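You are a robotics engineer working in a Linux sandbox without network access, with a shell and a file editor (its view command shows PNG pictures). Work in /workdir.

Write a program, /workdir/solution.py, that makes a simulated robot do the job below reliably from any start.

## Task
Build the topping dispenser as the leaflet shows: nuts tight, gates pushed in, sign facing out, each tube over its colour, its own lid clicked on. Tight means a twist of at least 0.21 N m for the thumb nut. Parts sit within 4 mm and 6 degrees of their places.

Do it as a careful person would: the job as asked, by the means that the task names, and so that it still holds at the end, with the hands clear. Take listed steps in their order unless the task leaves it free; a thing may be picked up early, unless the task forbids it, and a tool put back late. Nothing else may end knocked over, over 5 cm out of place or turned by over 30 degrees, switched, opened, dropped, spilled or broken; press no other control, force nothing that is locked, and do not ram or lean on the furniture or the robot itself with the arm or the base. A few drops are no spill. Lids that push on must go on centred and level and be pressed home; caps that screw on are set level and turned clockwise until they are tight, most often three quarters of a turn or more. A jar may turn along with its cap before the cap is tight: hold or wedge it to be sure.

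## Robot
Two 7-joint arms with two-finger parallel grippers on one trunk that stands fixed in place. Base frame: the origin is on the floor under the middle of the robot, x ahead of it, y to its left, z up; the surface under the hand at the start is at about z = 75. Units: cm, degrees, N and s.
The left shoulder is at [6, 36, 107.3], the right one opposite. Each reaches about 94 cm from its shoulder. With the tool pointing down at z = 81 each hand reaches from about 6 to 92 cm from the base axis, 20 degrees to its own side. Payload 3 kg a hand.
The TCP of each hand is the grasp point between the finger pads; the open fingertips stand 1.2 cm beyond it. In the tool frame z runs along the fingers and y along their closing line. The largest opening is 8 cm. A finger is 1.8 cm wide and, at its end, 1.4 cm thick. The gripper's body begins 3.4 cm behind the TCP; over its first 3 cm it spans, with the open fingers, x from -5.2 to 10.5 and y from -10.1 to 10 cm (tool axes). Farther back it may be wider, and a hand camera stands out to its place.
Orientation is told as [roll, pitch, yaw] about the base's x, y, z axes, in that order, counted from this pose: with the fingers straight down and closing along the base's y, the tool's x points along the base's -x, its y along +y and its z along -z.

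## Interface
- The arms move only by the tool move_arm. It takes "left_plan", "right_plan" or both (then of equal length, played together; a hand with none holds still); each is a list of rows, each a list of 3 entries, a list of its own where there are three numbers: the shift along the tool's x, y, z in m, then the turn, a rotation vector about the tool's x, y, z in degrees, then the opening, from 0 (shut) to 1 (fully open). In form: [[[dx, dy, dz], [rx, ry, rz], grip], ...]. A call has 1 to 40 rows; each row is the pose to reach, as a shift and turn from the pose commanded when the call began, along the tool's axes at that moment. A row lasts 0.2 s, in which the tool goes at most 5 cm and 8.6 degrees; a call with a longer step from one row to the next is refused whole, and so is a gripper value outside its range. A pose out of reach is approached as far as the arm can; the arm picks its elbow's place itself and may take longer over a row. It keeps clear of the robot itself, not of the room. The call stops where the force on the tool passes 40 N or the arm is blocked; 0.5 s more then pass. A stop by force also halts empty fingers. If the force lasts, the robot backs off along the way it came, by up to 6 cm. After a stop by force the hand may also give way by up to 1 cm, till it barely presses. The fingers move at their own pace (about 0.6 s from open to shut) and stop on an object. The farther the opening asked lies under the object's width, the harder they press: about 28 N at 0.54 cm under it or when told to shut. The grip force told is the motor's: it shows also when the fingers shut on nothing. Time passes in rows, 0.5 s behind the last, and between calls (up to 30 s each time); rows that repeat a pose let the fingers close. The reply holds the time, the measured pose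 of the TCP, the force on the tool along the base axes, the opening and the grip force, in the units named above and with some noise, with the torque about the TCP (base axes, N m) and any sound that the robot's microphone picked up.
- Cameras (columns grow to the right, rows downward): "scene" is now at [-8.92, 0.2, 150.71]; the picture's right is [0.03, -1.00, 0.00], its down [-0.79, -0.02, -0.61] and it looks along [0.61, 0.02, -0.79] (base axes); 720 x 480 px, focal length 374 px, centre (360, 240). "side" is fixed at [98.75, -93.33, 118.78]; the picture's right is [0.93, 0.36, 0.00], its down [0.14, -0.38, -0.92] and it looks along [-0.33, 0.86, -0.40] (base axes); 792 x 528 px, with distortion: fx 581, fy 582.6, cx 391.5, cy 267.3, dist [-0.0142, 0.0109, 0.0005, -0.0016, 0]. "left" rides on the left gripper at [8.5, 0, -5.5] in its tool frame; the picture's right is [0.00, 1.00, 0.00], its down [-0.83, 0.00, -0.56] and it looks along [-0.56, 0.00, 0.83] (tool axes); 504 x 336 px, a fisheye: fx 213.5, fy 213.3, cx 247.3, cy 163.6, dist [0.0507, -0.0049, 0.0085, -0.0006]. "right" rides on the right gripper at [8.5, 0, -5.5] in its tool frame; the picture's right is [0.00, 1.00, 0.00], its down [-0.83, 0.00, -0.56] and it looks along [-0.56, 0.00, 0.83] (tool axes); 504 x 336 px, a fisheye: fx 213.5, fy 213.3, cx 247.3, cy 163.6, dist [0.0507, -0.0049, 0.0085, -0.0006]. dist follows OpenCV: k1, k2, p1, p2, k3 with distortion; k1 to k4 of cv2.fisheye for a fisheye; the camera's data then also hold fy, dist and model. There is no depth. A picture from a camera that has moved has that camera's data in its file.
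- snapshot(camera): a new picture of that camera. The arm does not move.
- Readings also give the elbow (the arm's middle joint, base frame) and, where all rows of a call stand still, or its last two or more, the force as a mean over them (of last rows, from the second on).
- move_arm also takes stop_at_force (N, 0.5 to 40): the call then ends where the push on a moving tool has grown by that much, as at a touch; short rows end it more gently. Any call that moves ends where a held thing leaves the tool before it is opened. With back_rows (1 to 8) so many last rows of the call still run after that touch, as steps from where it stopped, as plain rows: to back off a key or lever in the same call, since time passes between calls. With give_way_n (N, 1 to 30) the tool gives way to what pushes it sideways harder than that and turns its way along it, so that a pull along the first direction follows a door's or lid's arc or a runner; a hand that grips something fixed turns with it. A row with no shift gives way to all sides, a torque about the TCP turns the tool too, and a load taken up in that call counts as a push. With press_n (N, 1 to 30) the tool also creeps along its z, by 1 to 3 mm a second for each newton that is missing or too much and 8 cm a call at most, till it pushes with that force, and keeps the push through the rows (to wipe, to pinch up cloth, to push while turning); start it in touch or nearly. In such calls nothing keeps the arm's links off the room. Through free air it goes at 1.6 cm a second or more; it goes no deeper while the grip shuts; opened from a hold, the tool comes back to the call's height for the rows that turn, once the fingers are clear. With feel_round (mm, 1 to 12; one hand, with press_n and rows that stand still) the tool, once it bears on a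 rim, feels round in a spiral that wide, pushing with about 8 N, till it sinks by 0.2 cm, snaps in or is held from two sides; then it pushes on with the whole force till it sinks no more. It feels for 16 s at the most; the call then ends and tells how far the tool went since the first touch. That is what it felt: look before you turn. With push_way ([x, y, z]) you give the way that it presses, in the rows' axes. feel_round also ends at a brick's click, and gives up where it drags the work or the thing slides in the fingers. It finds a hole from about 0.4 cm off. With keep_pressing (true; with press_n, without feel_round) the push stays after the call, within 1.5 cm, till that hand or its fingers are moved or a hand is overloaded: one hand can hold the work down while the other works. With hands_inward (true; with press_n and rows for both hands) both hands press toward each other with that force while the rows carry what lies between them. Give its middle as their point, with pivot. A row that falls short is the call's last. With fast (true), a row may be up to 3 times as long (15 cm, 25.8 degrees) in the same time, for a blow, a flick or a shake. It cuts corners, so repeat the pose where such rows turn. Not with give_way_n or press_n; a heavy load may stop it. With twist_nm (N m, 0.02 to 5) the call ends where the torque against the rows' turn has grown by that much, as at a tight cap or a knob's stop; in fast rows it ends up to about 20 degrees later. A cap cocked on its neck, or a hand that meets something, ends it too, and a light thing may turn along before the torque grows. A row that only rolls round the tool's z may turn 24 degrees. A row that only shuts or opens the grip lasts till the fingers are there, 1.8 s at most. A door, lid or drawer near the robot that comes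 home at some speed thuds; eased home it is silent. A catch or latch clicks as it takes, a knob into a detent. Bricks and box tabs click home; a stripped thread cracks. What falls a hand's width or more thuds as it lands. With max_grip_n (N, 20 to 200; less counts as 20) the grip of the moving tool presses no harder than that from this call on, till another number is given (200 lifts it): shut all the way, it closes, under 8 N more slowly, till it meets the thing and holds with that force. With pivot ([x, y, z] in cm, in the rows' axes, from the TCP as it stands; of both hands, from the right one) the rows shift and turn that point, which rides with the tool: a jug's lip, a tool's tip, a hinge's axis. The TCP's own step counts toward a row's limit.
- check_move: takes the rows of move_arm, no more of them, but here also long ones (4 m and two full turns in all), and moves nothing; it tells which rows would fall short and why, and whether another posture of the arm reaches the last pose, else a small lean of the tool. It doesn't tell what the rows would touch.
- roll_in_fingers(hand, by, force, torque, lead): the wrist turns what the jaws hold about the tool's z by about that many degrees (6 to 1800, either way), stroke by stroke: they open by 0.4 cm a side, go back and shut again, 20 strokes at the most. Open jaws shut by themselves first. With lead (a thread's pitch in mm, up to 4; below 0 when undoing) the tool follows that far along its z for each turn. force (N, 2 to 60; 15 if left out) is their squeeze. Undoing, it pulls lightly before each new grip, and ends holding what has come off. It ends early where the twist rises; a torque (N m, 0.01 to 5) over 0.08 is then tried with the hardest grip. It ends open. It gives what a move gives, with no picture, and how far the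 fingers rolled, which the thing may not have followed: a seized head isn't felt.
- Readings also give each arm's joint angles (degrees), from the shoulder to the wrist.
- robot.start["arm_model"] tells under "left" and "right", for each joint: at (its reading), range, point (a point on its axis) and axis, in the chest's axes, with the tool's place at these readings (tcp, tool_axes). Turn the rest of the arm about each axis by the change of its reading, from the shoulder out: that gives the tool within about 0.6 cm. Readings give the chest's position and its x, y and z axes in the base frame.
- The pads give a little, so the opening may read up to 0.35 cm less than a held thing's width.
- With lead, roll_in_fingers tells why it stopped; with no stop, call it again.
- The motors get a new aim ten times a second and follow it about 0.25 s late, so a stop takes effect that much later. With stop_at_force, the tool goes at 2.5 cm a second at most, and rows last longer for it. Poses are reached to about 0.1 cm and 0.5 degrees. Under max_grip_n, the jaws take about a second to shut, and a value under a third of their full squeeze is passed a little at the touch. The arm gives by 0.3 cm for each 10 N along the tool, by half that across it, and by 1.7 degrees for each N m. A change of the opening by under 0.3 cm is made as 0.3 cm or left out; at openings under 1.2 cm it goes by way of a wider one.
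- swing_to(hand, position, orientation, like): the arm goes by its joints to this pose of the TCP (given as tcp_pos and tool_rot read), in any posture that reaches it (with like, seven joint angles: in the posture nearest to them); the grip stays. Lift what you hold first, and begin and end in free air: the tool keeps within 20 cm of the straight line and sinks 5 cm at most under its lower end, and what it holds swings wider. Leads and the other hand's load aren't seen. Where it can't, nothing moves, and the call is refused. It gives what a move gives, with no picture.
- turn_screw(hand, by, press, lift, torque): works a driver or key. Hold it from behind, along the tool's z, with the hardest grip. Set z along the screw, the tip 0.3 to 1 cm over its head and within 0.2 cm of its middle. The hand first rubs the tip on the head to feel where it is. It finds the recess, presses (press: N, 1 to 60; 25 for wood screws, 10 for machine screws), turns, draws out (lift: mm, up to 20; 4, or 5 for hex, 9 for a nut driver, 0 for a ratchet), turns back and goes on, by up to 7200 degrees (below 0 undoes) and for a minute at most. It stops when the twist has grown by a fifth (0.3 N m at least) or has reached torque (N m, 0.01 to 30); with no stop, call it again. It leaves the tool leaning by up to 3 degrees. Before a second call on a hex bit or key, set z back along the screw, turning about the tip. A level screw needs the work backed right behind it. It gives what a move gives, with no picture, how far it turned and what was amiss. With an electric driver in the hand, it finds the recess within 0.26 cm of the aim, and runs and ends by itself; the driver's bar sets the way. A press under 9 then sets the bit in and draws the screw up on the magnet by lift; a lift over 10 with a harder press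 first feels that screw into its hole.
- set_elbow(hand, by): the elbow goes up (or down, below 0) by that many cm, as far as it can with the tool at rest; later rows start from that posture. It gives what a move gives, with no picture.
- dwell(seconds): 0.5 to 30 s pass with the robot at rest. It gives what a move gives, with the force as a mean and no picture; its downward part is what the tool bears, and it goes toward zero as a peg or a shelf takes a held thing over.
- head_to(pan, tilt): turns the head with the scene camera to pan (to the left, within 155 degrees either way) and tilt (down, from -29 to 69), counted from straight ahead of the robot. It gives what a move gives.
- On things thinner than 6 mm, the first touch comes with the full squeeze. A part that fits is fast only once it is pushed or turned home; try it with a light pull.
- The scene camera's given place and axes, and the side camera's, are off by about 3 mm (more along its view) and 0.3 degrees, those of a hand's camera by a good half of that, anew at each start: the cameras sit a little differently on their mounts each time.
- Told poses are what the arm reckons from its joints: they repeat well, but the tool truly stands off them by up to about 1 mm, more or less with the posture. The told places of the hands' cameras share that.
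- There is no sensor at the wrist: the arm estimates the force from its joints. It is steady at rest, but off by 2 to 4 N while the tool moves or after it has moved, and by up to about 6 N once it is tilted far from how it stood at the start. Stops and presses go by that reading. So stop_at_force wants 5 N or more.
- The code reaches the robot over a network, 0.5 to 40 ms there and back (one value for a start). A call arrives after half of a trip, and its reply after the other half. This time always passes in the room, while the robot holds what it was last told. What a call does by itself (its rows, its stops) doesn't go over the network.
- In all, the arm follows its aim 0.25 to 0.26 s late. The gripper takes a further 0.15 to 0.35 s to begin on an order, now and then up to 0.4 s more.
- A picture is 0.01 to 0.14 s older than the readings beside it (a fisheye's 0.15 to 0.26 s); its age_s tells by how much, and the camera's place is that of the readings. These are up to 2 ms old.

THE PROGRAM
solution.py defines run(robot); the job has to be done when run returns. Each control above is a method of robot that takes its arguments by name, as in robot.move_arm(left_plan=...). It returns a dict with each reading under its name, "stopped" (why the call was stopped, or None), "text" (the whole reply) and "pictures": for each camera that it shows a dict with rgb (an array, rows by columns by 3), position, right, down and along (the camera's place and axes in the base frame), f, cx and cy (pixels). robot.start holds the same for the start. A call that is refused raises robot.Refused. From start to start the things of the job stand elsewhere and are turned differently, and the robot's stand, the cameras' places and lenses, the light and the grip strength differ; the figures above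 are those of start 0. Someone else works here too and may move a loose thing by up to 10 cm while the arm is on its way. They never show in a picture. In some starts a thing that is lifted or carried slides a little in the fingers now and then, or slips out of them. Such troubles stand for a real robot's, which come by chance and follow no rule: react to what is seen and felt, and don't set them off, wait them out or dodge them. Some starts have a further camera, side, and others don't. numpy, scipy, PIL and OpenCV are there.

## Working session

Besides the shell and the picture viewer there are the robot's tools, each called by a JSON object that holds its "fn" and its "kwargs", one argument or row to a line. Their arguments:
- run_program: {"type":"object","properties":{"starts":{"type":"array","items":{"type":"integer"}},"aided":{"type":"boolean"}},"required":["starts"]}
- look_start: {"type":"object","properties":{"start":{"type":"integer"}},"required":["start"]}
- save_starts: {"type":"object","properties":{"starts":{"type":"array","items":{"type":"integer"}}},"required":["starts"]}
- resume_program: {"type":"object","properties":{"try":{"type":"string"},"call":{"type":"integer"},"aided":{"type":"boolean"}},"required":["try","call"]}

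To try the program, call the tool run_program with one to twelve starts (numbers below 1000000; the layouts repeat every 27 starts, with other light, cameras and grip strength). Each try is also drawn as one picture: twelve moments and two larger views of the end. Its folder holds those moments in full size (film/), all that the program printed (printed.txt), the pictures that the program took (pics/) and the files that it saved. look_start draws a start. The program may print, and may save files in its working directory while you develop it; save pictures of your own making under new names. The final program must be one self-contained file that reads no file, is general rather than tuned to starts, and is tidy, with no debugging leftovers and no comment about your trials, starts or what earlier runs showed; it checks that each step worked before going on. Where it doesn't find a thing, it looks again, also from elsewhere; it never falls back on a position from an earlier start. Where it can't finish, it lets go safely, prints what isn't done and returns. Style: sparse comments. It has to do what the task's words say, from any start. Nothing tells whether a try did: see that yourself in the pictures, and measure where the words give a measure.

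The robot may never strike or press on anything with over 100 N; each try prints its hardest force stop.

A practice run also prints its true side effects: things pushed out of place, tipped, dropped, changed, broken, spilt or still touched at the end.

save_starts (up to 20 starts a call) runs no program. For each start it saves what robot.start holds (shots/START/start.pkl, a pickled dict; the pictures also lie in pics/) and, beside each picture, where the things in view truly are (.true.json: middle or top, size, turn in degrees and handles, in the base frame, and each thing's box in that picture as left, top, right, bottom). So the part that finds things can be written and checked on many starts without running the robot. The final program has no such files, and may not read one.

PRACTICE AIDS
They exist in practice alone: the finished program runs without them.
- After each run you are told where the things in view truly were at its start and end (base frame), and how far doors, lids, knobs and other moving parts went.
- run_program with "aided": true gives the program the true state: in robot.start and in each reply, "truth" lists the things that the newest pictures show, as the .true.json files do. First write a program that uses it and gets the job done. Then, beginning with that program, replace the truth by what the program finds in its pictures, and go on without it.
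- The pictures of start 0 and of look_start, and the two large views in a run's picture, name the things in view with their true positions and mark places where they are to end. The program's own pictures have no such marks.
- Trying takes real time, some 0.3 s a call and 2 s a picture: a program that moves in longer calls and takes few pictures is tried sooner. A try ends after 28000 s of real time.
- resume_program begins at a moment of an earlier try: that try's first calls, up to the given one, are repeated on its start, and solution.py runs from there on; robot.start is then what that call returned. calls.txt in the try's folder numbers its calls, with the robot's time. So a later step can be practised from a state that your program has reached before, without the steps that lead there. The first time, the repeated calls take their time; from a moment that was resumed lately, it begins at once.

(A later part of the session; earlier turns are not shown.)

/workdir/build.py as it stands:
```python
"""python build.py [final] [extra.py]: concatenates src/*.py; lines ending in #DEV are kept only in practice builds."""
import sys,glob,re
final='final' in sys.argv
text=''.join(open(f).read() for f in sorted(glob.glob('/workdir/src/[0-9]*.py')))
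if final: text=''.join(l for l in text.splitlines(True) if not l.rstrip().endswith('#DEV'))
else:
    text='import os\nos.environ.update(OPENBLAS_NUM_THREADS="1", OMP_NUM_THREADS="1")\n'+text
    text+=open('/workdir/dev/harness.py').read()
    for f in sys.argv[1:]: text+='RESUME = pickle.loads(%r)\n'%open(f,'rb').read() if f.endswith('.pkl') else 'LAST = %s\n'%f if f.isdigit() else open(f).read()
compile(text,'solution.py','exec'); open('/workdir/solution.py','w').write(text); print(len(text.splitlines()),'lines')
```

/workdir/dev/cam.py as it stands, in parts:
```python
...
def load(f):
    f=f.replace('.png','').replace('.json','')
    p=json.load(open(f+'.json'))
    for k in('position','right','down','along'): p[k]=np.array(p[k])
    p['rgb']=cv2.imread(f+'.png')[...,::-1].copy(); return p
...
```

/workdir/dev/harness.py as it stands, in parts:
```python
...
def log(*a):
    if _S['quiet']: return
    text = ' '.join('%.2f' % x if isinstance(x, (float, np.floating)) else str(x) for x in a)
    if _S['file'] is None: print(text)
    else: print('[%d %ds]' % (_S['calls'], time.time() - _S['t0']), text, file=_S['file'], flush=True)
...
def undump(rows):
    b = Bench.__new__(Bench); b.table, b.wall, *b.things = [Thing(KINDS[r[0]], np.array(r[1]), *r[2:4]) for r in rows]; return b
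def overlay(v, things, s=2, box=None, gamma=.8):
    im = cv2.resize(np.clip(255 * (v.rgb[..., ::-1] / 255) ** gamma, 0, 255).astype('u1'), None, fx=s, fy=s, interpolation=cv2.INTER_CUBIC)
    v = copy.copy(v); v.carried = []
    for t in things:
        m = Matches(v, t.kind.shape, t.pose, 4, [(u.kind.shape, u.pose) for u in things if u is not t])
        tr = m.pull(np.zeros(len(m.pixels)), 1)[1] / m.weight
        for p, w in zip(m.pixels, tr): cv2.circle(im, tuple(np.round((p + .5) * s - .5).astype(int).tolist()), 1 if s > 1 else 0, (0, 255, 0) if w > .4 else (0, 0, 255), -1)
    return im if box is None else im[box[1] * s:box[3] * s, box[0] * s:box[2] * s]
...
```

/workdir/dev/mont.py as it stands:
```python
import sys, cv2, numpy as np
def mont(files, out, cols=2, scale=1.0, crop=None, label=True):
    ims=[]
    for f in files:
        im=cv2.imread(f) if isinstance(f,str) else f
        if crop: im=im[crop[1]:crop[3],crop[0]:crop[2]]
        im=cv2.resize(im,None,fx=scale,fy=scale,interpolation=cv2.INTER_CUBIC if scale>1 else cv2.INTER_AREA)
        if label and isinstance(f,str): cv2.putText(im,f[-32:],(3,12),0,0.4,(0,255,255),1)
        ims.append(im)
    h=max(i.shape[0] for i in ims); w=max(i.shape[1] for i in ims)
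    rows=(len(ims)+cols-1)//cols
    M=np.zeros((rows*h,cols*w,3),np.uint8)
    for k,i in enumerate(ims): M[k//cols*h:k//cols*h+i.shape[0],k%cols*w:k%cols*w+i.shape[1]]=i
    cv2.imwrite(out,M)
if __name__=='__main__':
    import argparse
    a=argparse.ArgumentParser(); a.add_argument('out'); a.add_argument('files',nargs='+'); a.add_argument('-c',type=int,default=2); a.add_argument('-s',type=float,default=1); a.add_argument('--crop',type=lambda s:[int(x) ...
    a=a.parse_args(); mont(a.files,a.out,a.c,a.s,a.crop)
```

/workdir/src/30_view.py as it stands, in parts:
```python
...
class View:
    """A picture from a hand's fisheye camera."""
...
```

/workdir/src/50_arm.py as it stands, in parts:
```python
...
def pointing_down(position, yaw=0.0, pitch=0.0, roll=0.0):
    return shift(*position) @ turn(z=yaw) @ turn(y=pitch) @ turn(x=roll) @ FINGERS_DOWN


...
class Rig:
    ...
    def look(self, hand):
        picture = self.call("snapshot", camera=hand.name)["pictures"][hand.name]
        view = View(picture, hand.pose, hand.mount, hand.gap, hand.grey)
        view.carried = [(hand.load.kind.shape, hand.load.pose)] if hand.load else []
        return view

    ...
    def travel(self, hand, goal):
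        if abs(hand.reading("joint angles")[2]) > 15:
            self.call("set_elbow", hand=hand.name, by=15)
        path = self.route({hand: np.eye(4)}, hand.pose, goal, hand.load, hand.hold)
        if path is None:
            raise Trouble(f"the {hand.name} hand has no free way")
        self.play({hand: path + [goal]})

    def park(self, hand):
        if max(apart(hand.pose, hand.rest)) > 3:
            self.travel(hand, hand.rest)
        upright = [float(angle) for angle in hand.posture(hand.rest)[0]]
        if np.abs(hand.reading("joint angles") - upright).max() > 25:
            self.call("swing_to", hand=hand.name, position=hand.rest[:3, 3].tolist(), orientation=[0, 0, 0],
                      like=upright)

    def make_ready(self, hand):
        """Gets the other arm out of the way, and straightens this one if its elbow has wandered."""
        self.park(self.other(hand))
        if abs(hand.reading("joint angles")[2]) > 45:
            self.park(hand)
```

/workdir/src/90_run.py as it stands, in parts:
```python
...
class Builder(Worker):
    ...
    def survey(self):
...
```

{"fn": "run_program", "kwargs": {
  "starts": [10]
}}

```text
start 10: the program ran to its end; ended at 71 s after 44 calls; force stops 0; side effects: td tray is still touched; picture: runs/013_start10/film.png
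truly, at the start (base frame, cm): dispenser stand middle [63.2, 7.4, 80.9], turned 80.0 degrees; crumb tray middle [82.8, -14.1, 75.8], turned -119.0 degrees; dispenser bridge middle [50.0, 8.4, 75.8], turned 90.0 degrees; topping sign middle [65.3, -22.8, 76.9], turned 98.0 degrees; topping cup middle [59.7, -37.4, 76.6], turned -138.0 degrees; valve body middle [72.6, 47.6, 77.7], turned -49.0 degrees; slide gate middle [80.0, 28.8, 76.3], turned -125.0 degrees; chocolate chip tube middle [49.7, 60.7, 79.6], turned 16.0 degrees; topping cup middle [55.2, -18.7, 76.6], turned 55.0 degrees; valve body middle [57.8, 57.2, 77.7], turned 177.0 degrees; slide gate middle [37.8, 46.6, 76.3], turned -149.0 degrees; sprinkle tube middle [50.0, 31.2, 80.3], turned 90.0 degrees; topping cup middle [52.5, -27.6, 76.6], turned 173.0 degrees; valve body middle [65.1, 48.1, 77.7], turned -3.0 degrees; slide gate middle [82.9, 15.4, 76.3], turned 87.0 degrees; pistachio tube middle [69.7, 33.9, 79.6], turned -69.0 degrees
truly, at the end (base frame, cm): dispenser stand middle [63.2, 7.3, 80.9], turned 80.0 degrees; crumb tray middle [62.6, 7.3, 77.5], turned -100.0 degrees; dispenser bridge middle [50.0, 8.4, 75.8], turned 90.0 degrees; topping sign middle [65.3, -22.8, 76.9], turned 98.0 degrees; topping cup middle [59.7, -37.4, 76.6], turned -138.0 degrees; valve body middle [72.6, 47.6, 77.7], turned -49.0 degrees; slide gate middle [80.0, 28.8, 76.3], turned -125.0 degrees; chocolate chip tube middle [49.7, 60.7, 79.6], turned 16.0 degrees; topping cup middle [55.2, -18.7, 76.6], turned 55.0 degrees; valve body middle [57.8, 57.2, 77.7], turned 177.0 degrees; slide gate middle [37.8, 46.6, 76.3], turned -149.0 degrees; sprinkle tube middle [50.0, 31.2, 80.3], turned 90.0 degrees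; topping cup middle [52.5, -27.6, 76.6], turned 173.0 degrees; valve body middle [65.1, 48.1, 77.7], turned -3.0 degrees; slide gate middle [82.9, 15.4, 76.3], turned 87.0 degrees; pistachio tube middle [69.7, 33.9, 79.6], turned -69.0 degrees
n run
    Builder(robot).build()
    ~~~~~~~~~~~~~~~~~~~~^^
  File "solution.py", line 1686, in build
    step()
    ~~~~^^
  File "solution.py", line 1667, in fit
    self.fitted[kind, place] = self.install(loose, seat, finish or self.slide_in, most_lean)
                               ~~~~~~~~~~~~^^^^^^^^^^^^^^^^^^^^^^^^^^^^^^^^^^^^^^^^^^^^^^^^^
  File "solution.py", line 1627, in install
    finish(hand, seat)
    ~~~~~~^^^^^^^^^^^^
  File "solution.py", line 1589, in slide_in
    raise Trouble(f"the {hand.load.kind.name} doesn't go home")
<run_path>.Trouble: the crumb tray doesn't go home
```

```bash
cd /workdir && cat > dev/lg.sh <<'EOF'
#!/bin/bash
# lg.sh folder [from-regex] : compact log
sed -E 's/(left|right) joints allow a turn about the tool.s z of: \[[^]]*\]( \| )?//g; s/; the commanded pose is now the measured one//; s/stops so far: [0-9]+ \| //; s/ +/ /g; s/Grip\(centre=//; s/, yaws=.*play=[0-9.]+\)//; s/stop_at_force/saf/; s/move_arm //; s/ [0-9]+s\]/]/; s/ T \[[^]]*\]//' $1/log.txt | sed -n "/${2:-.}/,\$p" | cut -c1-${W:-230}
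EOF
chmod +x dev/lg.sh; dev/lg.sh runs/013* | head -70
```

```text
[0] STEP 0 finding the parts
[19] STEP 1 crumb tray
[19] take crumb tray (82.47 -14.27 75.00|60.9 t0.0) right (0, 3.6, 2.15), width=0.3 lean 0 1.10
[22] refit crumb tray (82.60 -14.26 74.97|60.5 t0.0) [ 0.13 0.01 -0.03 0. 0. -0.35] 0.61
[24] refit crumb tray (82.71 -14.01 75.07|60.5 t0.0) [ 0.11 0.25 0.07 0. 0. -0.06] 0.56
[29] {'saf': 6} right [79.61, -12.27, 77.07] F [-0.7, -1.8, 1.1] gap 1.90 
[33] gripped 0.25 36.8 [-0.2 -0.8 1.1] [-0.01 0.07 0.04 0.48 -0.16 0.13]
[36] hold [ 0.27 0.06 0.16 -1.01 0.85 0.46] 0.42 gap 0.25
[36] refit stand (63.35 7.17 75.01|79.3 t0.0) [ 0.16 -0.05 0.01 0. 0. -0.62] 0.32
[36] refit stand (63.39 7.19 75.00|79.9 t0.0) [0.04 0.02 0. 0. 0. 0.61] 0.31
[38] hold [ 0.05 0.07 0.26 -1.26 1.7 -0.24] 0.44 gap 0.25
[38] refit stand (63.44 7.21 75.00|80.9 t0.0) [0.05 0.02 0. 0. 0. 0.99] 0.39
[43] {'saf': 7} right [59.09, 8.17, 79.25] F [0.7, -1.6, -0.6] gap 0.25 stopped in row 8 (right hand): the force on the tool changed by as much as was asked; the commanded pose now lies on the row's line, as far along as the tool 
[43] short 0.32
[44] {'press_n': 10, 'feel_round': 4, 'push_way': [0.05, 0.04, 1.0]} right [58.95, 8.0, 79.2] F [0.7, -0.9, -1.0] gap 0.25 the right tool went since the first touch: [-0.14, -0.18, -0.03] | stopped in row 3 (right hand): it sank a
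[44] felt 0.27 [ 0.19 0.11 0.04 0.05 -0.96 0.94]
[44] Traceback (most recent call last):
 File "solution.py", line 1742, in run
 try: (globals().get('practice') or _run)(robot)
 ~~~~~~~~~~~~~~~~~~~~~~~~~~~~~~~~~~~^^^^^^^
 File "solution.py", line 1690, in run
 Builder(robot).build()
 ~~~~~~~~~~~~~~~~~~~~^^
 File "solution.py", line 1686, in build
 step()
 ~~~~^^
 File "solution.py", line 1667, in fit
 self.fitted[kind, place] = self.install(loose, seat, finish or self.slide_in, most_lean)
 ~~~~~~~~~~~~^^^^^^^^^^^^^^^^^^^^^^^^^^^^^^^^^^^^^^^^^^^^^^^^^
 File "solution.py", line 1627, in install
 finish(hand, seat)
 ~~~~~~^^^^^^^^^^^^
 File "solution.py", line 1589, in slide_in
 raise Trouble(f"the {hand.load.kind.name} doesn't go home")
<run_path>.Trouble: the crumb tray doesn't go home

[44] end; cpu 17.35
```

```bash
cd /workdir && cat >> dev/lib.py <<'EOF'
def records(run):
    d=glob.glob(f'/workdir/runs/{run}')[0]; out={}
    with open(d+'/views.pkl','rb') as f:
        while True:
            try: r=pickle.load(f)
            except EOFError: break
            r['dir']=d; out[r['call']]=r
    return out
def rview(r):
    fs=[f for f in sorted(glob.glob(r['dir']+'/pics/*t.png')) if '/000_' not in f]; fs.sort(key=lambda f:int(f.split('/')[-1].split('_')[0]))
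    v=View(load(fs[r['pic']-1]),r['tool'],r['mount'],r['gap'],r['grey']); v.name=fs[r['pic']-1]
    return v,(undump(r['things']) if r['things'] else None)
EOF
cat > dev/ov.py <<'EOF'
exec(open('/workdir/dev/lib.py').read())
# ov.py run calls... [box=l,t,r,b] [s=2] [c=2] [raw=1]
o=dict(a.split('=') for a in sys.argv if '=' in a); R=records(sys.argv[1]); ims=[]
for c in [int(a) for a in sys.argv[2:] if '=' not in a]:
    v,b=rview(R[c]); im=overlay(v,[] if 'raw' in o else [t for t in b.things if np.linalg.norm(t.centre-v.eye)<float(o.get('d',35))],int(o.get('s',2)),eval(o.get('box','None')),float(o.get('g',.7)))
    cv2.putText(im,str(c),(5,18),0,.6,(0,255,255),2); ims.append(im)
mont(ims,'/tmp/m.png',min(len(ims),int(o.get('c',2))))
EOF
python dev/ov.py 013* 22 24 36 38 box=70,30,430,336
```

```text
(no output)
```

View /tmp/m.png

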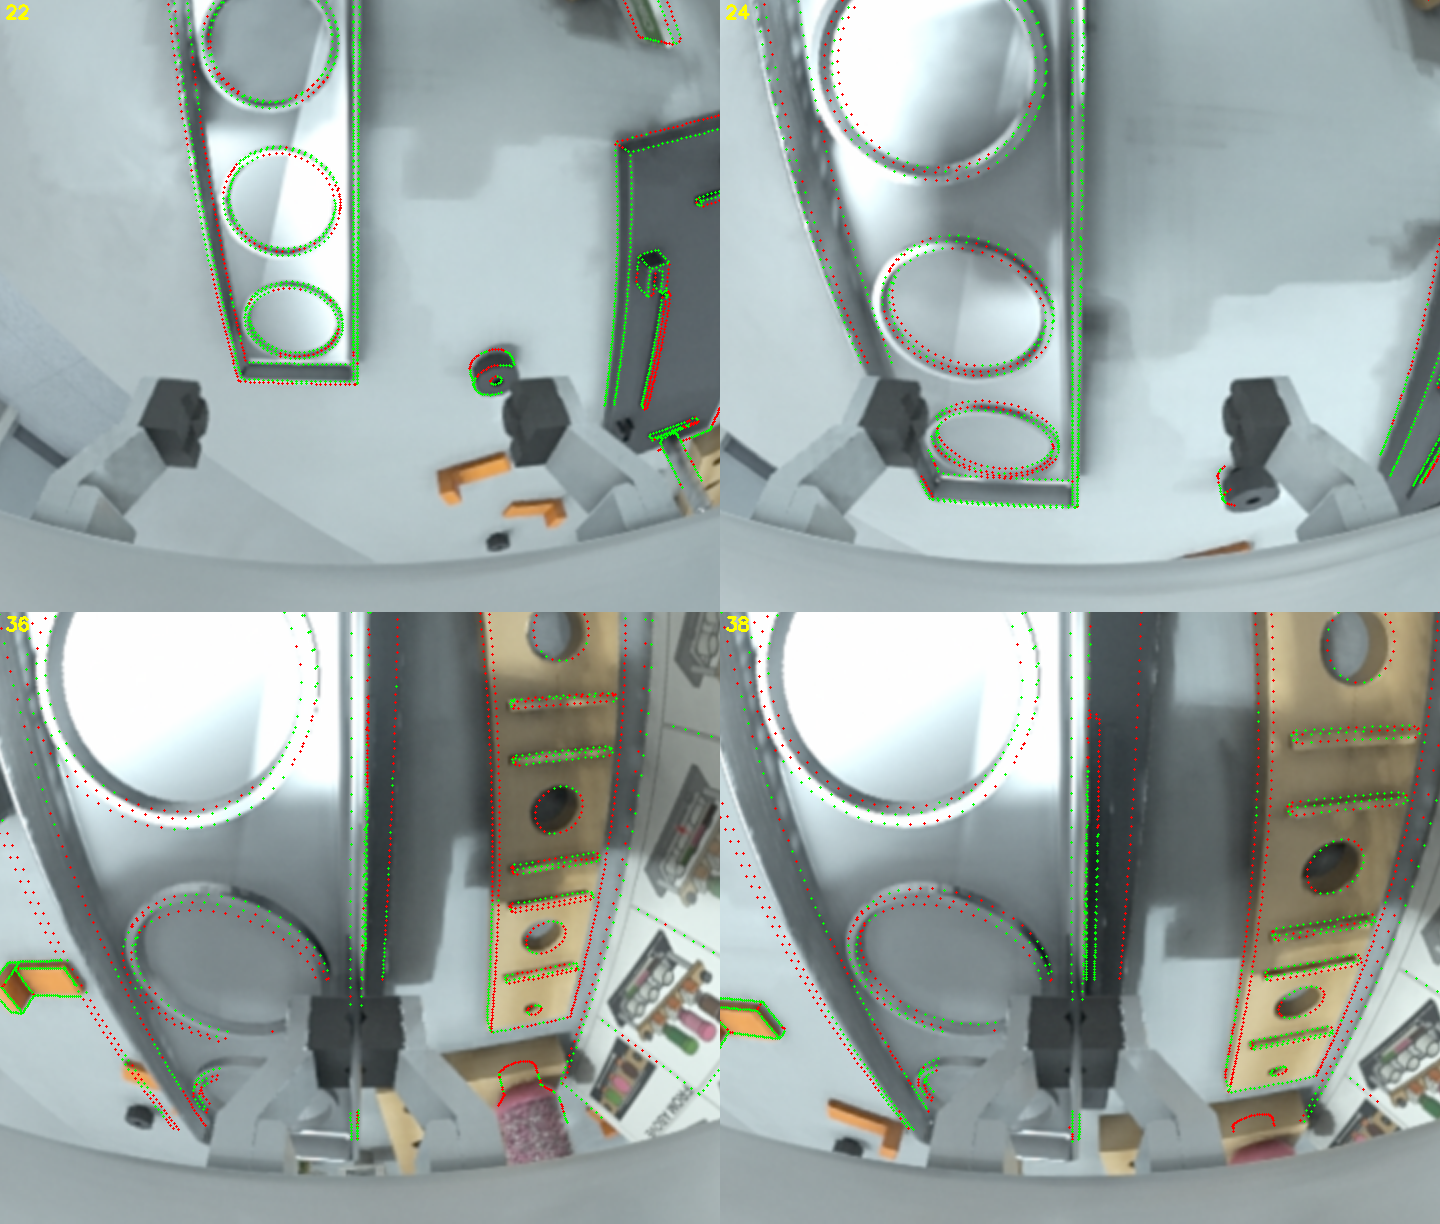

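```bash
cd /workdir && cat dev/measure.py; cat > /tmp/x.py <<'EOF'
def practice(robot):
    b=Builder(robot); b.survey(); rig=b.rig
    for hand in rig.hands:
        rig.make_ready(hand)
        for x,y,z,yaws,p in ((66,22*hand.side+8,90,(60,-30,-120,-175),0),(66,8,91,(70,-10,-90,-170),0),(72,18*hand.side+8,88,(80,0,-80,-160),12),(58,36*hand.side+8,87,(45,-45,-135),-10)):
            for yaw in yaws:
                try: rig.travel(hand,pointing_down((x,y,z),yaw*hand.side,p)); rig.look(hand)
                except Trouble as e: log(e)
        rig.park(hand)
EOF
python build.py /tmp/x.py
```

```text
import sys; sys.path.insert(0,'dev')
from cam import load
from mont import mont
exec(open('src/10_geometry.py').read()); exec(open('src/20_parts.py').read()); exec(open('src/30_view.py').read())
a=np.radians(34.2); MOUNT=np.eye(4); MOUNT[:3,:3]=np.array([[0,1,0],[-np.cos(a),0,-np.sin(a)],[-np.sin(a),0,np.cos(a)]]).T; MOUNT[:3,3]=[8.5,0,-5.5]
def handshape(g):
    s=[Box((-2.6,2.6),(-10.3,10.3),(-10,-3.2))]
    for k in(-1,1): s+=[Box((-1.1,1.1),(k*(g/2-.15),k*(g/2+1.6)),(-1,1.4)),Box((-1.3,1.3),(k*g/2,k*(g/2+2.6)),(-3.4,-0.3))]
    return Shape(s)
def V(f,gap=8,corr=np.eye(4)):
    v=View(load(f),corr); v.hands=[(handshape(gap),v.told@inverse(MOUNT))]; v.cam=f.split('/pics/')[0]+f.split('_')[-1][:4]; v.name=f; return v
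def pm(a): return (-a,a)
def stand(d):
    s=[Box(pm(d['L']),pm(d['W']),(0,d['T']))]
    for k in(-1,1):
        s+=[Round((d['T'],d['PH']),d['PR'],at=(k*d['PX'],d['PY'])),Round((d['PH'],d['SH']),d['SR'],at=(k*d['PX'],d['PY'])),
            Box(pm(d['GL']),(d['PY']+k*d['GY'],d['PY']+k*(d['GY']+d['GT'])),(d['T'],d['GH'])),
            Box((k*d['GX'],k*(d['GX']+d['GT'])),(d['PY']-d['GW'],d['PY']+d['GW']),(d['T'],d['GH'])),
            Box((k*d['C1'],k*d['C2']),(d['CY']-d['CO'],d['CY']+d['CO']),(d['T'],d['CH']))]
        s+=[Box((k*d['C0'],k*d['C1']),(d['CY']+j*d['CI'],d['CY']+j*d['CO']),(d['T'],d['CH'])) for j in(-1,1)]
    return Shape(s,step=.2)
def valve(d):
    return Shape([Round((0,d['Z0']),d['SR']),Box(pm(d['X']),pm(d['Y']),(d['Z0'],d['Z1'])),Box(pm(d['X']),pm(d['Y']),(d['Z2'],d['Z3'])),Round((d['Z3'],d['H']),d['R'],bore=d['B'])]+[Box((k*d['SX'],k*d['X']),pm(d['Y']),(d['Z1'],d['Z2'])) for k in(-1,1)],step=.2)
def gate(d): return Shape([Box(pm(d['X']),(d['HY'],d['Y']),(0,d['T'])),Box(pm(d['HX']),(-d['Y'],d['HY']),(0,d['H']))],step=.2)
def cup(d): return Shape([Round((0,d['F']),d['R']),Round((d['F'],d['H']),d['R'],bore=d['B'])],step=.2)
def tube(d): return Shape([Round((0,d['Z0']),d['N']),Round((d['Z0'],d['Z1']),(d['N'],d['R'])),Round((d['Z1'],d['H']),d['R'])],step=.2)
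def disc(d): return Shape([Round((0,d['H']),d['R'],bore=d.get('B',0))],step=.2)
def bridge(d): return Shape([Box(pm(d['L']),pm(d['W']),(0,d['T']))]+[Box((i*d['P']+k*d['R0'],i*d['P']+k*d['R1']),pm(d['RW']),(d['T'],1.6)) for i in(-1,0,1) for k in(-1,1)],[circle(i*d['P'],0,d['T'],d['HR'],.2) for i in(-1,0,1)]+[circle(i*d['PX'],0,d['T'],d['SR'],.2) for i in(-1,1)],step=.2)
def tray(d): return Shape([Box(pm(d['L']),pm(d['W']),(0,d['F']))]+[Box(pm(d['L']),(k*(d['W']-d['T']),k*d['W']),(d['F'],d['H'])) for k in(-1,1)]+[Box((k*(d['L']-d['T']),k*d['L']),pm(d['W']),(d['F'],d['H'])) for k in(-1,1)]+[Round((d['F'],d['RH']),d['RO'],bore=d['RI'],at=(i*d['P'],0)) for i in(-1,0,1)],step=.3)
def rack(d): return Shape([Box(pm(d['L']),pm(d['W']),(0,d['H']))],[circle(i*d['P'],d[a],d['H'],d[b],.3) for i in(-1,0,1) for a,b in(('Y1','R1'),('Y2','R2'))],step=.3)
def holder(d): return Shape([Box(pm(d['L']),pm(d['W']),(0,d['T'])),Box(pm(d['SL']),pm(d['ST']),(d['T'],d['SH']))]+[Box(pm(d['L']),(k*d['I'],k*d['O']),(d['T'],d['H'])) for k in(-1,1)],step=.25)
DIM={stand:dict(L=15.8,W=6.1,T=1.2,PH=9.4,PR=.9,PX=14,PY=.6,SH=11.8,SR=.4,GL=6,GY=3.9,GT=.4,GH=1.6,GX=11.7,GW=2.5,C0=7.7,C1=9.1,C2=9.4,CY=-5,CO=.65,CI=.25,CH=2.4),
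valve:dict(Z0=2.2,SR=1,X=2.4,Y=2.5,Z1=2.65,Z2=3.5,Z3=4,H=5.5,R=2.05,B=1.6,SX=1.55),gate:dict(X=1.4,Y=3.2,HY=-1.85,T=.7,HX=1.3,H=2.6),cup:dict(F=.3,R=2.45,H=3.2,B=2.15),
tube:dict(Z0=1.9,N=1.5,Z1=3.2,R=2.5,H=9.2),bridge:dict(L=15.7,W=2.8,T=1.2,P=7.6,R0=2.5,R1=2.8,RW=2.1,HR=1.15,PX=14,SR=.5),tray:dict(L=11.6,W=3.8,F=.3,T=.2,H=1.7,RH=.7,RO=2.85,RI=2.6,P=7.6),
rack:dict(L=12,W=7.5,H=3,P=8.4,Y1=4,R1=1.65,Y2=-4,R2=1.2),holder:dict(L=6,W=2.2,T=.6,SL=9,ST=.2,SH=3.2,I=.27,O=.7,H=1.6)}
def bundle(objs,views,rounds=6,fixed=(),camsig=(.15,.15,.2,.2,.2,.2),maxd=30,vs=.03):
    """objs: [fn,dims,pose,sigma6]"""
    cams=sorted({v.cam for v in views}); x=[];sig=[];idx={}
    def add(k,v,s): idx[k]=slice(len(x),len(x)+len(v)); x.extend(v); sig.extend(s)
    for c in cams: add(c,[0]*6,camsig)
    for v in views: add(v.name,[0]*3,[vs]*3)
    for i,o in enumerate(objs):
        add(i,[0]*6,o[3])
        if id(o[1]) not in idx: add(id(o[1]),list(o[1].values()),[0 if (o[0].__name__+'.'+k) in fixed else .15 for k in o[1]])
    x=np.array(x,float);x0=x.copy();sig=np.array(sig,float)
    @lru_cache(400)
    def shp(i,vals): return objs[i][0](dict(zip(objs[i][1],vals)))
    def state(x,i): return shp(i,tuple(x[idx[id(objs[i][1])]])),nudged(objs[i][2],x[idx[i]])
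    def cam(x,v): return shift(*x[idx[v.name]])@v.told@nudged(np.eye(4),x[idx[v.cam]])
    for r in range(rounds):
        ms=[]
        for v in views:
            v.pose=cam(x,v)
            for i in range(len(objs)):
                s,p=state(x,i); eye=apply(inverse(p),v.eye)
                if np.linalg.norm(eye)>maxd: continue
                e=s.all_edges(eye); e=np.c_[e,np.arange(len(e))]; e=e[~s.hides(e[:,:3],eye)]
                m=Matches(v,s,p,8 if r<2 else 4,v.hands+[state(x,j) for j in range(len(objs)) if j!=i],e); m.i=i; m.eye=eye
                if len(m.pixels)>5: ms.append(m)
        def moved(c):
            out=[]
            for m in ms:
                if not(c[idx[m.i]].any() or c[idx[id(objs[m.i][1])]].any() or c[idx[m.view.cam]].any() or c[idx[m.view.name]].any()): out.append(np.zeros(len(m.pixels))); continue
                s,p=state(x+c,m.i); P=s.all_edges(m.eye); k=m.edges[:,6].astype(int); P=P[np.minimum(k,len(P)-1),:3]
                bad=np.abs(P-m.edges[:,:3]).max(1)>.01; P[bad]=m.edges[bad,:3]
                out.append(m.across(m.view.pixels(apply(inverse(cam(x+c,m.view))@p,P))))
            return out
        sg=sig.copy()
        if r<2:
            for o in objs: sg[idx[id(o[1])]]=0
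        x=x+settle(ms,moved,sg,x0-x,[4,2.5] if r<2 else [1.5,1] if r<4 else [.8])
    for c in cams: print(c,x[idx[c]].round(3))
    print('view shifts rms',np.std([x[idx[v.name]] for v in views],0).round(3))
    for i,o in enumerate(objs):
        s,p=state(x,i); print(o[0].__name__,p[:3,3].round(2),round(yaw_of(p),1),'q %.2f'%agreement([m for m in ms if m.i==i]),' '.join(f'{k}={v:.2f}' for k,v in zip(o[1],x[idx[id(o[1])]])))
    return ms
def draw(v,ms,s=3,box=None):
    im=cv2.resize(np.clip(255*(v.rgb[...,::-1]/255)**.75,0,255).astype('u1'),None,fx=s,fy=s,interpolation=cv2.INTER_CUBIC)
    for m in ms:
        if m.view is v:
            t=m.pull(np.zeros(len(m.pixels)),1)[1]/m.weight
            for p,w in zip(m.pixels,t): cv2.circle(im,tuple(np.round((p+.5)*s-.5).astype(int).tolist()),1,(0,255,0) if w>.4 else (0,0,255),-1)
    return im if box is None else im[box[1]*s:box[3]*s,box[0]*s:box[2]*s]
def P(x,y,yaw=0,z=75): return shift(x,y,z)@turn(z=yaw)
1774 lines
```

{"fn": "run_program", "kwargs": {
  "starts": [10,20]
}}

```text
start 10: the program ran to its end; ended at 199 s after 102 calls; force stops 0; side effects: none; picture: runs/014_start10/film.png
truly, at the start (base frame, cm): dispenser stand middle [63.2, 7.4, 80.9], turned 80.0 degrees; crumb tray middle [82.8, -14.1, 75.8], turned -119.0 degrees; dispenser bridge middle [50.0, 8.4, 75.8], turned 90.0 degrees; topping sign middle [65.3, -22.8, 76.9], turned 98.0 degrees; topping cup middle [59.7, -37.4, 76.6], turned -138.0 degrees; valve body middle [72.6, 47.6, 77.7], turned -49.0 degrees; slide gate middle [80.0, 28.8, 76.3], turned -125.0 degrees; chocolate chip tube middle [49.7, 60.7, 79.6], turned 16.0 degrees; topping cup middle [55.2, -18.7, 76.6], turned 55.0 degrees; valve body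 middle [57.8, 57.2, 77.7], turned 177.0 degrees; slide gate middle [37.8, 46.6, 76.3], turned -149.0 degrees; sprinkle tube middle [50.0, 31.2, 80.3], turned 90.0 degrees; topping cup middle [52.5, -27.6, 76.6], turned 173.0 degrees; valve body middle [65.1, 48.1, 77.7], turned -3.0 degrees; slide gate middle [82.9, 15.4, 76.3], turned 87.0 degrees; pistachio tube middle [69.7, 33.9, 79.6], turned -69.0 degrees
truly, at the end (base frame, cm): dispenser stand middle [63.2, 7.4, 80.9], turned 80.0 degrees; crumb tray middle [82.8, -14.1, 75.8], turned -119.0 degrees; dispenser bridge middle [50.0, 8.4, 75.8], turned 90.0 degrees; topping sign middle [65.3, -22.8, 76.9], turned 98.0 degrees; topping cup middle [59.7, -37.4, 76.6], turned -138.0 degrees; valve body middle [72.6, 47.6, 77.7], turned -49.0 degrees; slide gate middle [80.0, 28.8, 76.3], turned -125.0 degrees; chocolate chip tube middle [49.7, 60.7, 79.6], turned 16.0 degrees; topping cup middle [55.2, -18.7, 76.6], turned 55.0 degrees; valve body middle [57.8, 57.2, 77.7], turned 177.0 degrees; slide gate middle [37.8, 46.6, 76.3], turned -149.0 degrees; sprinkle tube middle [50.0, 31.2, 80.3], turned 90.0 degrees; topping cup middle [52.5, -27.6, 76.6], turned 173.0 degrees; valve body middle [65.1, 48.1, 77.7], turned -3.0 degrees; slide gate middle [82.9, 15.4, 76.3], turned 87.0 degrees; pistachio tube middle [69.7, 33.9, 79.6], turned -69.0 degrees

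start 20: the program ran to its end; ended at 201 s after 101 calls; force stops 0; side effects: none; picture: runs/014_start20/film.png
truly, at the start (base frame, cm): dispenser stand middle [61.7, 5.9, 80.9], turned 86.0 degrees; crumb tray middle [85.5, -11.4, 75.8], turned -5.0 degrees; dispenser bridge middle [49.6, 9.0, 75.8], turned 90.0 degrees; topping sign middle [63.8, -22.4, 76.9], turned 110.0 degrees; topping cup middle [51.3, -16.3, 76.6], turned 160.0 degrees; valve body middle [58.0, 31.2, 78.3], turned 90.0 degrees; slide gate middle [66.2, 60.9, 76.3], turned -81.0 degrees; chocolate chip tube middle [48.4, 58.9, 79.6], turned -172.0 degrees; topping cup middle [60.5, -44.6, 76.6], turned 173.0 degrees; valve body middle [78.7, 23.1, 77.7], turned -106.0 degrees; slide gate middle [83.0, 34.1, 76.3], turned 165.0 degrees; sprinkle tube middle [50.0, 31.2, 80.3], turned 90.0 degrees; topping cup middle [31.7, -37.4, 76.6], turned 137.0 degrees; valve body middle [69.8, 50.1, 77.7], turned 60.0 degrees; slide gate middle [69.7, 40.6, 76.3], turned -134.0 degrees; pistachio tube middle [40.2, 40.6, 79.6], turned 118.0 degrees
truly, at the end (base frame, cm): dispenser stand middle [61.7, 5.9, 80.9], turned 86.0 degrees; crumb tray middle [85.5, -11.4, 75.8], turned -5.0 degrees; dispenser bridge middle [49.6, 9.0, 75.8], turned 90.0 degrees; topping sign middle [63.8, -22.4, 76.9], turned 110.0 degrees; topping cup middle [51.3, -16.3, 76.6], turned 160.0 degrees; valve body middle [58.0, 31.2, 78.3], turned 90.0 degrees; slide gate middle [66.2, 60.9, 76.3], turned -81.0 degrees; chocolate chip tube middle [48.4, 58.9, 79.6], turned -172.0 degrees; topping cup middle [60.5, -44.6, 76.6], turned 173.0 degrees; valve body middle [78.7, 23.1, 77.7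], turned -106.0 degrees; slide gate middle [83.0, 34.1, 76.3], turned 165.0 degrees; sprinkle tube middle [50.0, 31.2, 80.3], turned 90.0 degrees; topping cup middle [31.7, -37.4, 76.6], turned 137.0 degrees; valve body middle [69.8, 50.1, 77.7], turned 60.0 degrees; slide gate middle [69.7, 40.6, 76.3], turned -134.0 degrees; pistachio tube middle [40.2, 40.6, 79.6], turned 118.0 degrees
```

```bash
cd /workdir && ls && wc -l src/*.py dev/*.py
```

```text
benches
build.py
dev
pics
runs
shots
solution.py
src
start0
view
   263 src/10_geometry.py
   156 src/20_parts.py
   225 src/30_view.py
   163 src/40_find.py
    85 src/45_bench.py
   280 src/50_arm.py
   238 src/60_plan.py
   219 src/70_handle.py
    59 src/90_run.py
    44 dev/base0.py
    25 dev/calibrate_old.py
    45 dev/cam.py
    11 dev/d1.py
    75 dev/harness.py
    55 dev/lib.py
    10 dev/m1.py
    84 dev/measure.py
     4 dev/mem.py
    18 dev/mont.py
    17 dev/o1.py
    17 dev/o2.py
    14 dev/ortho0.py
     7 dev/ov.py
     8 dev/p1.py
    11 dev/survey.py
    34 dev/tips.py
  2167 total
```

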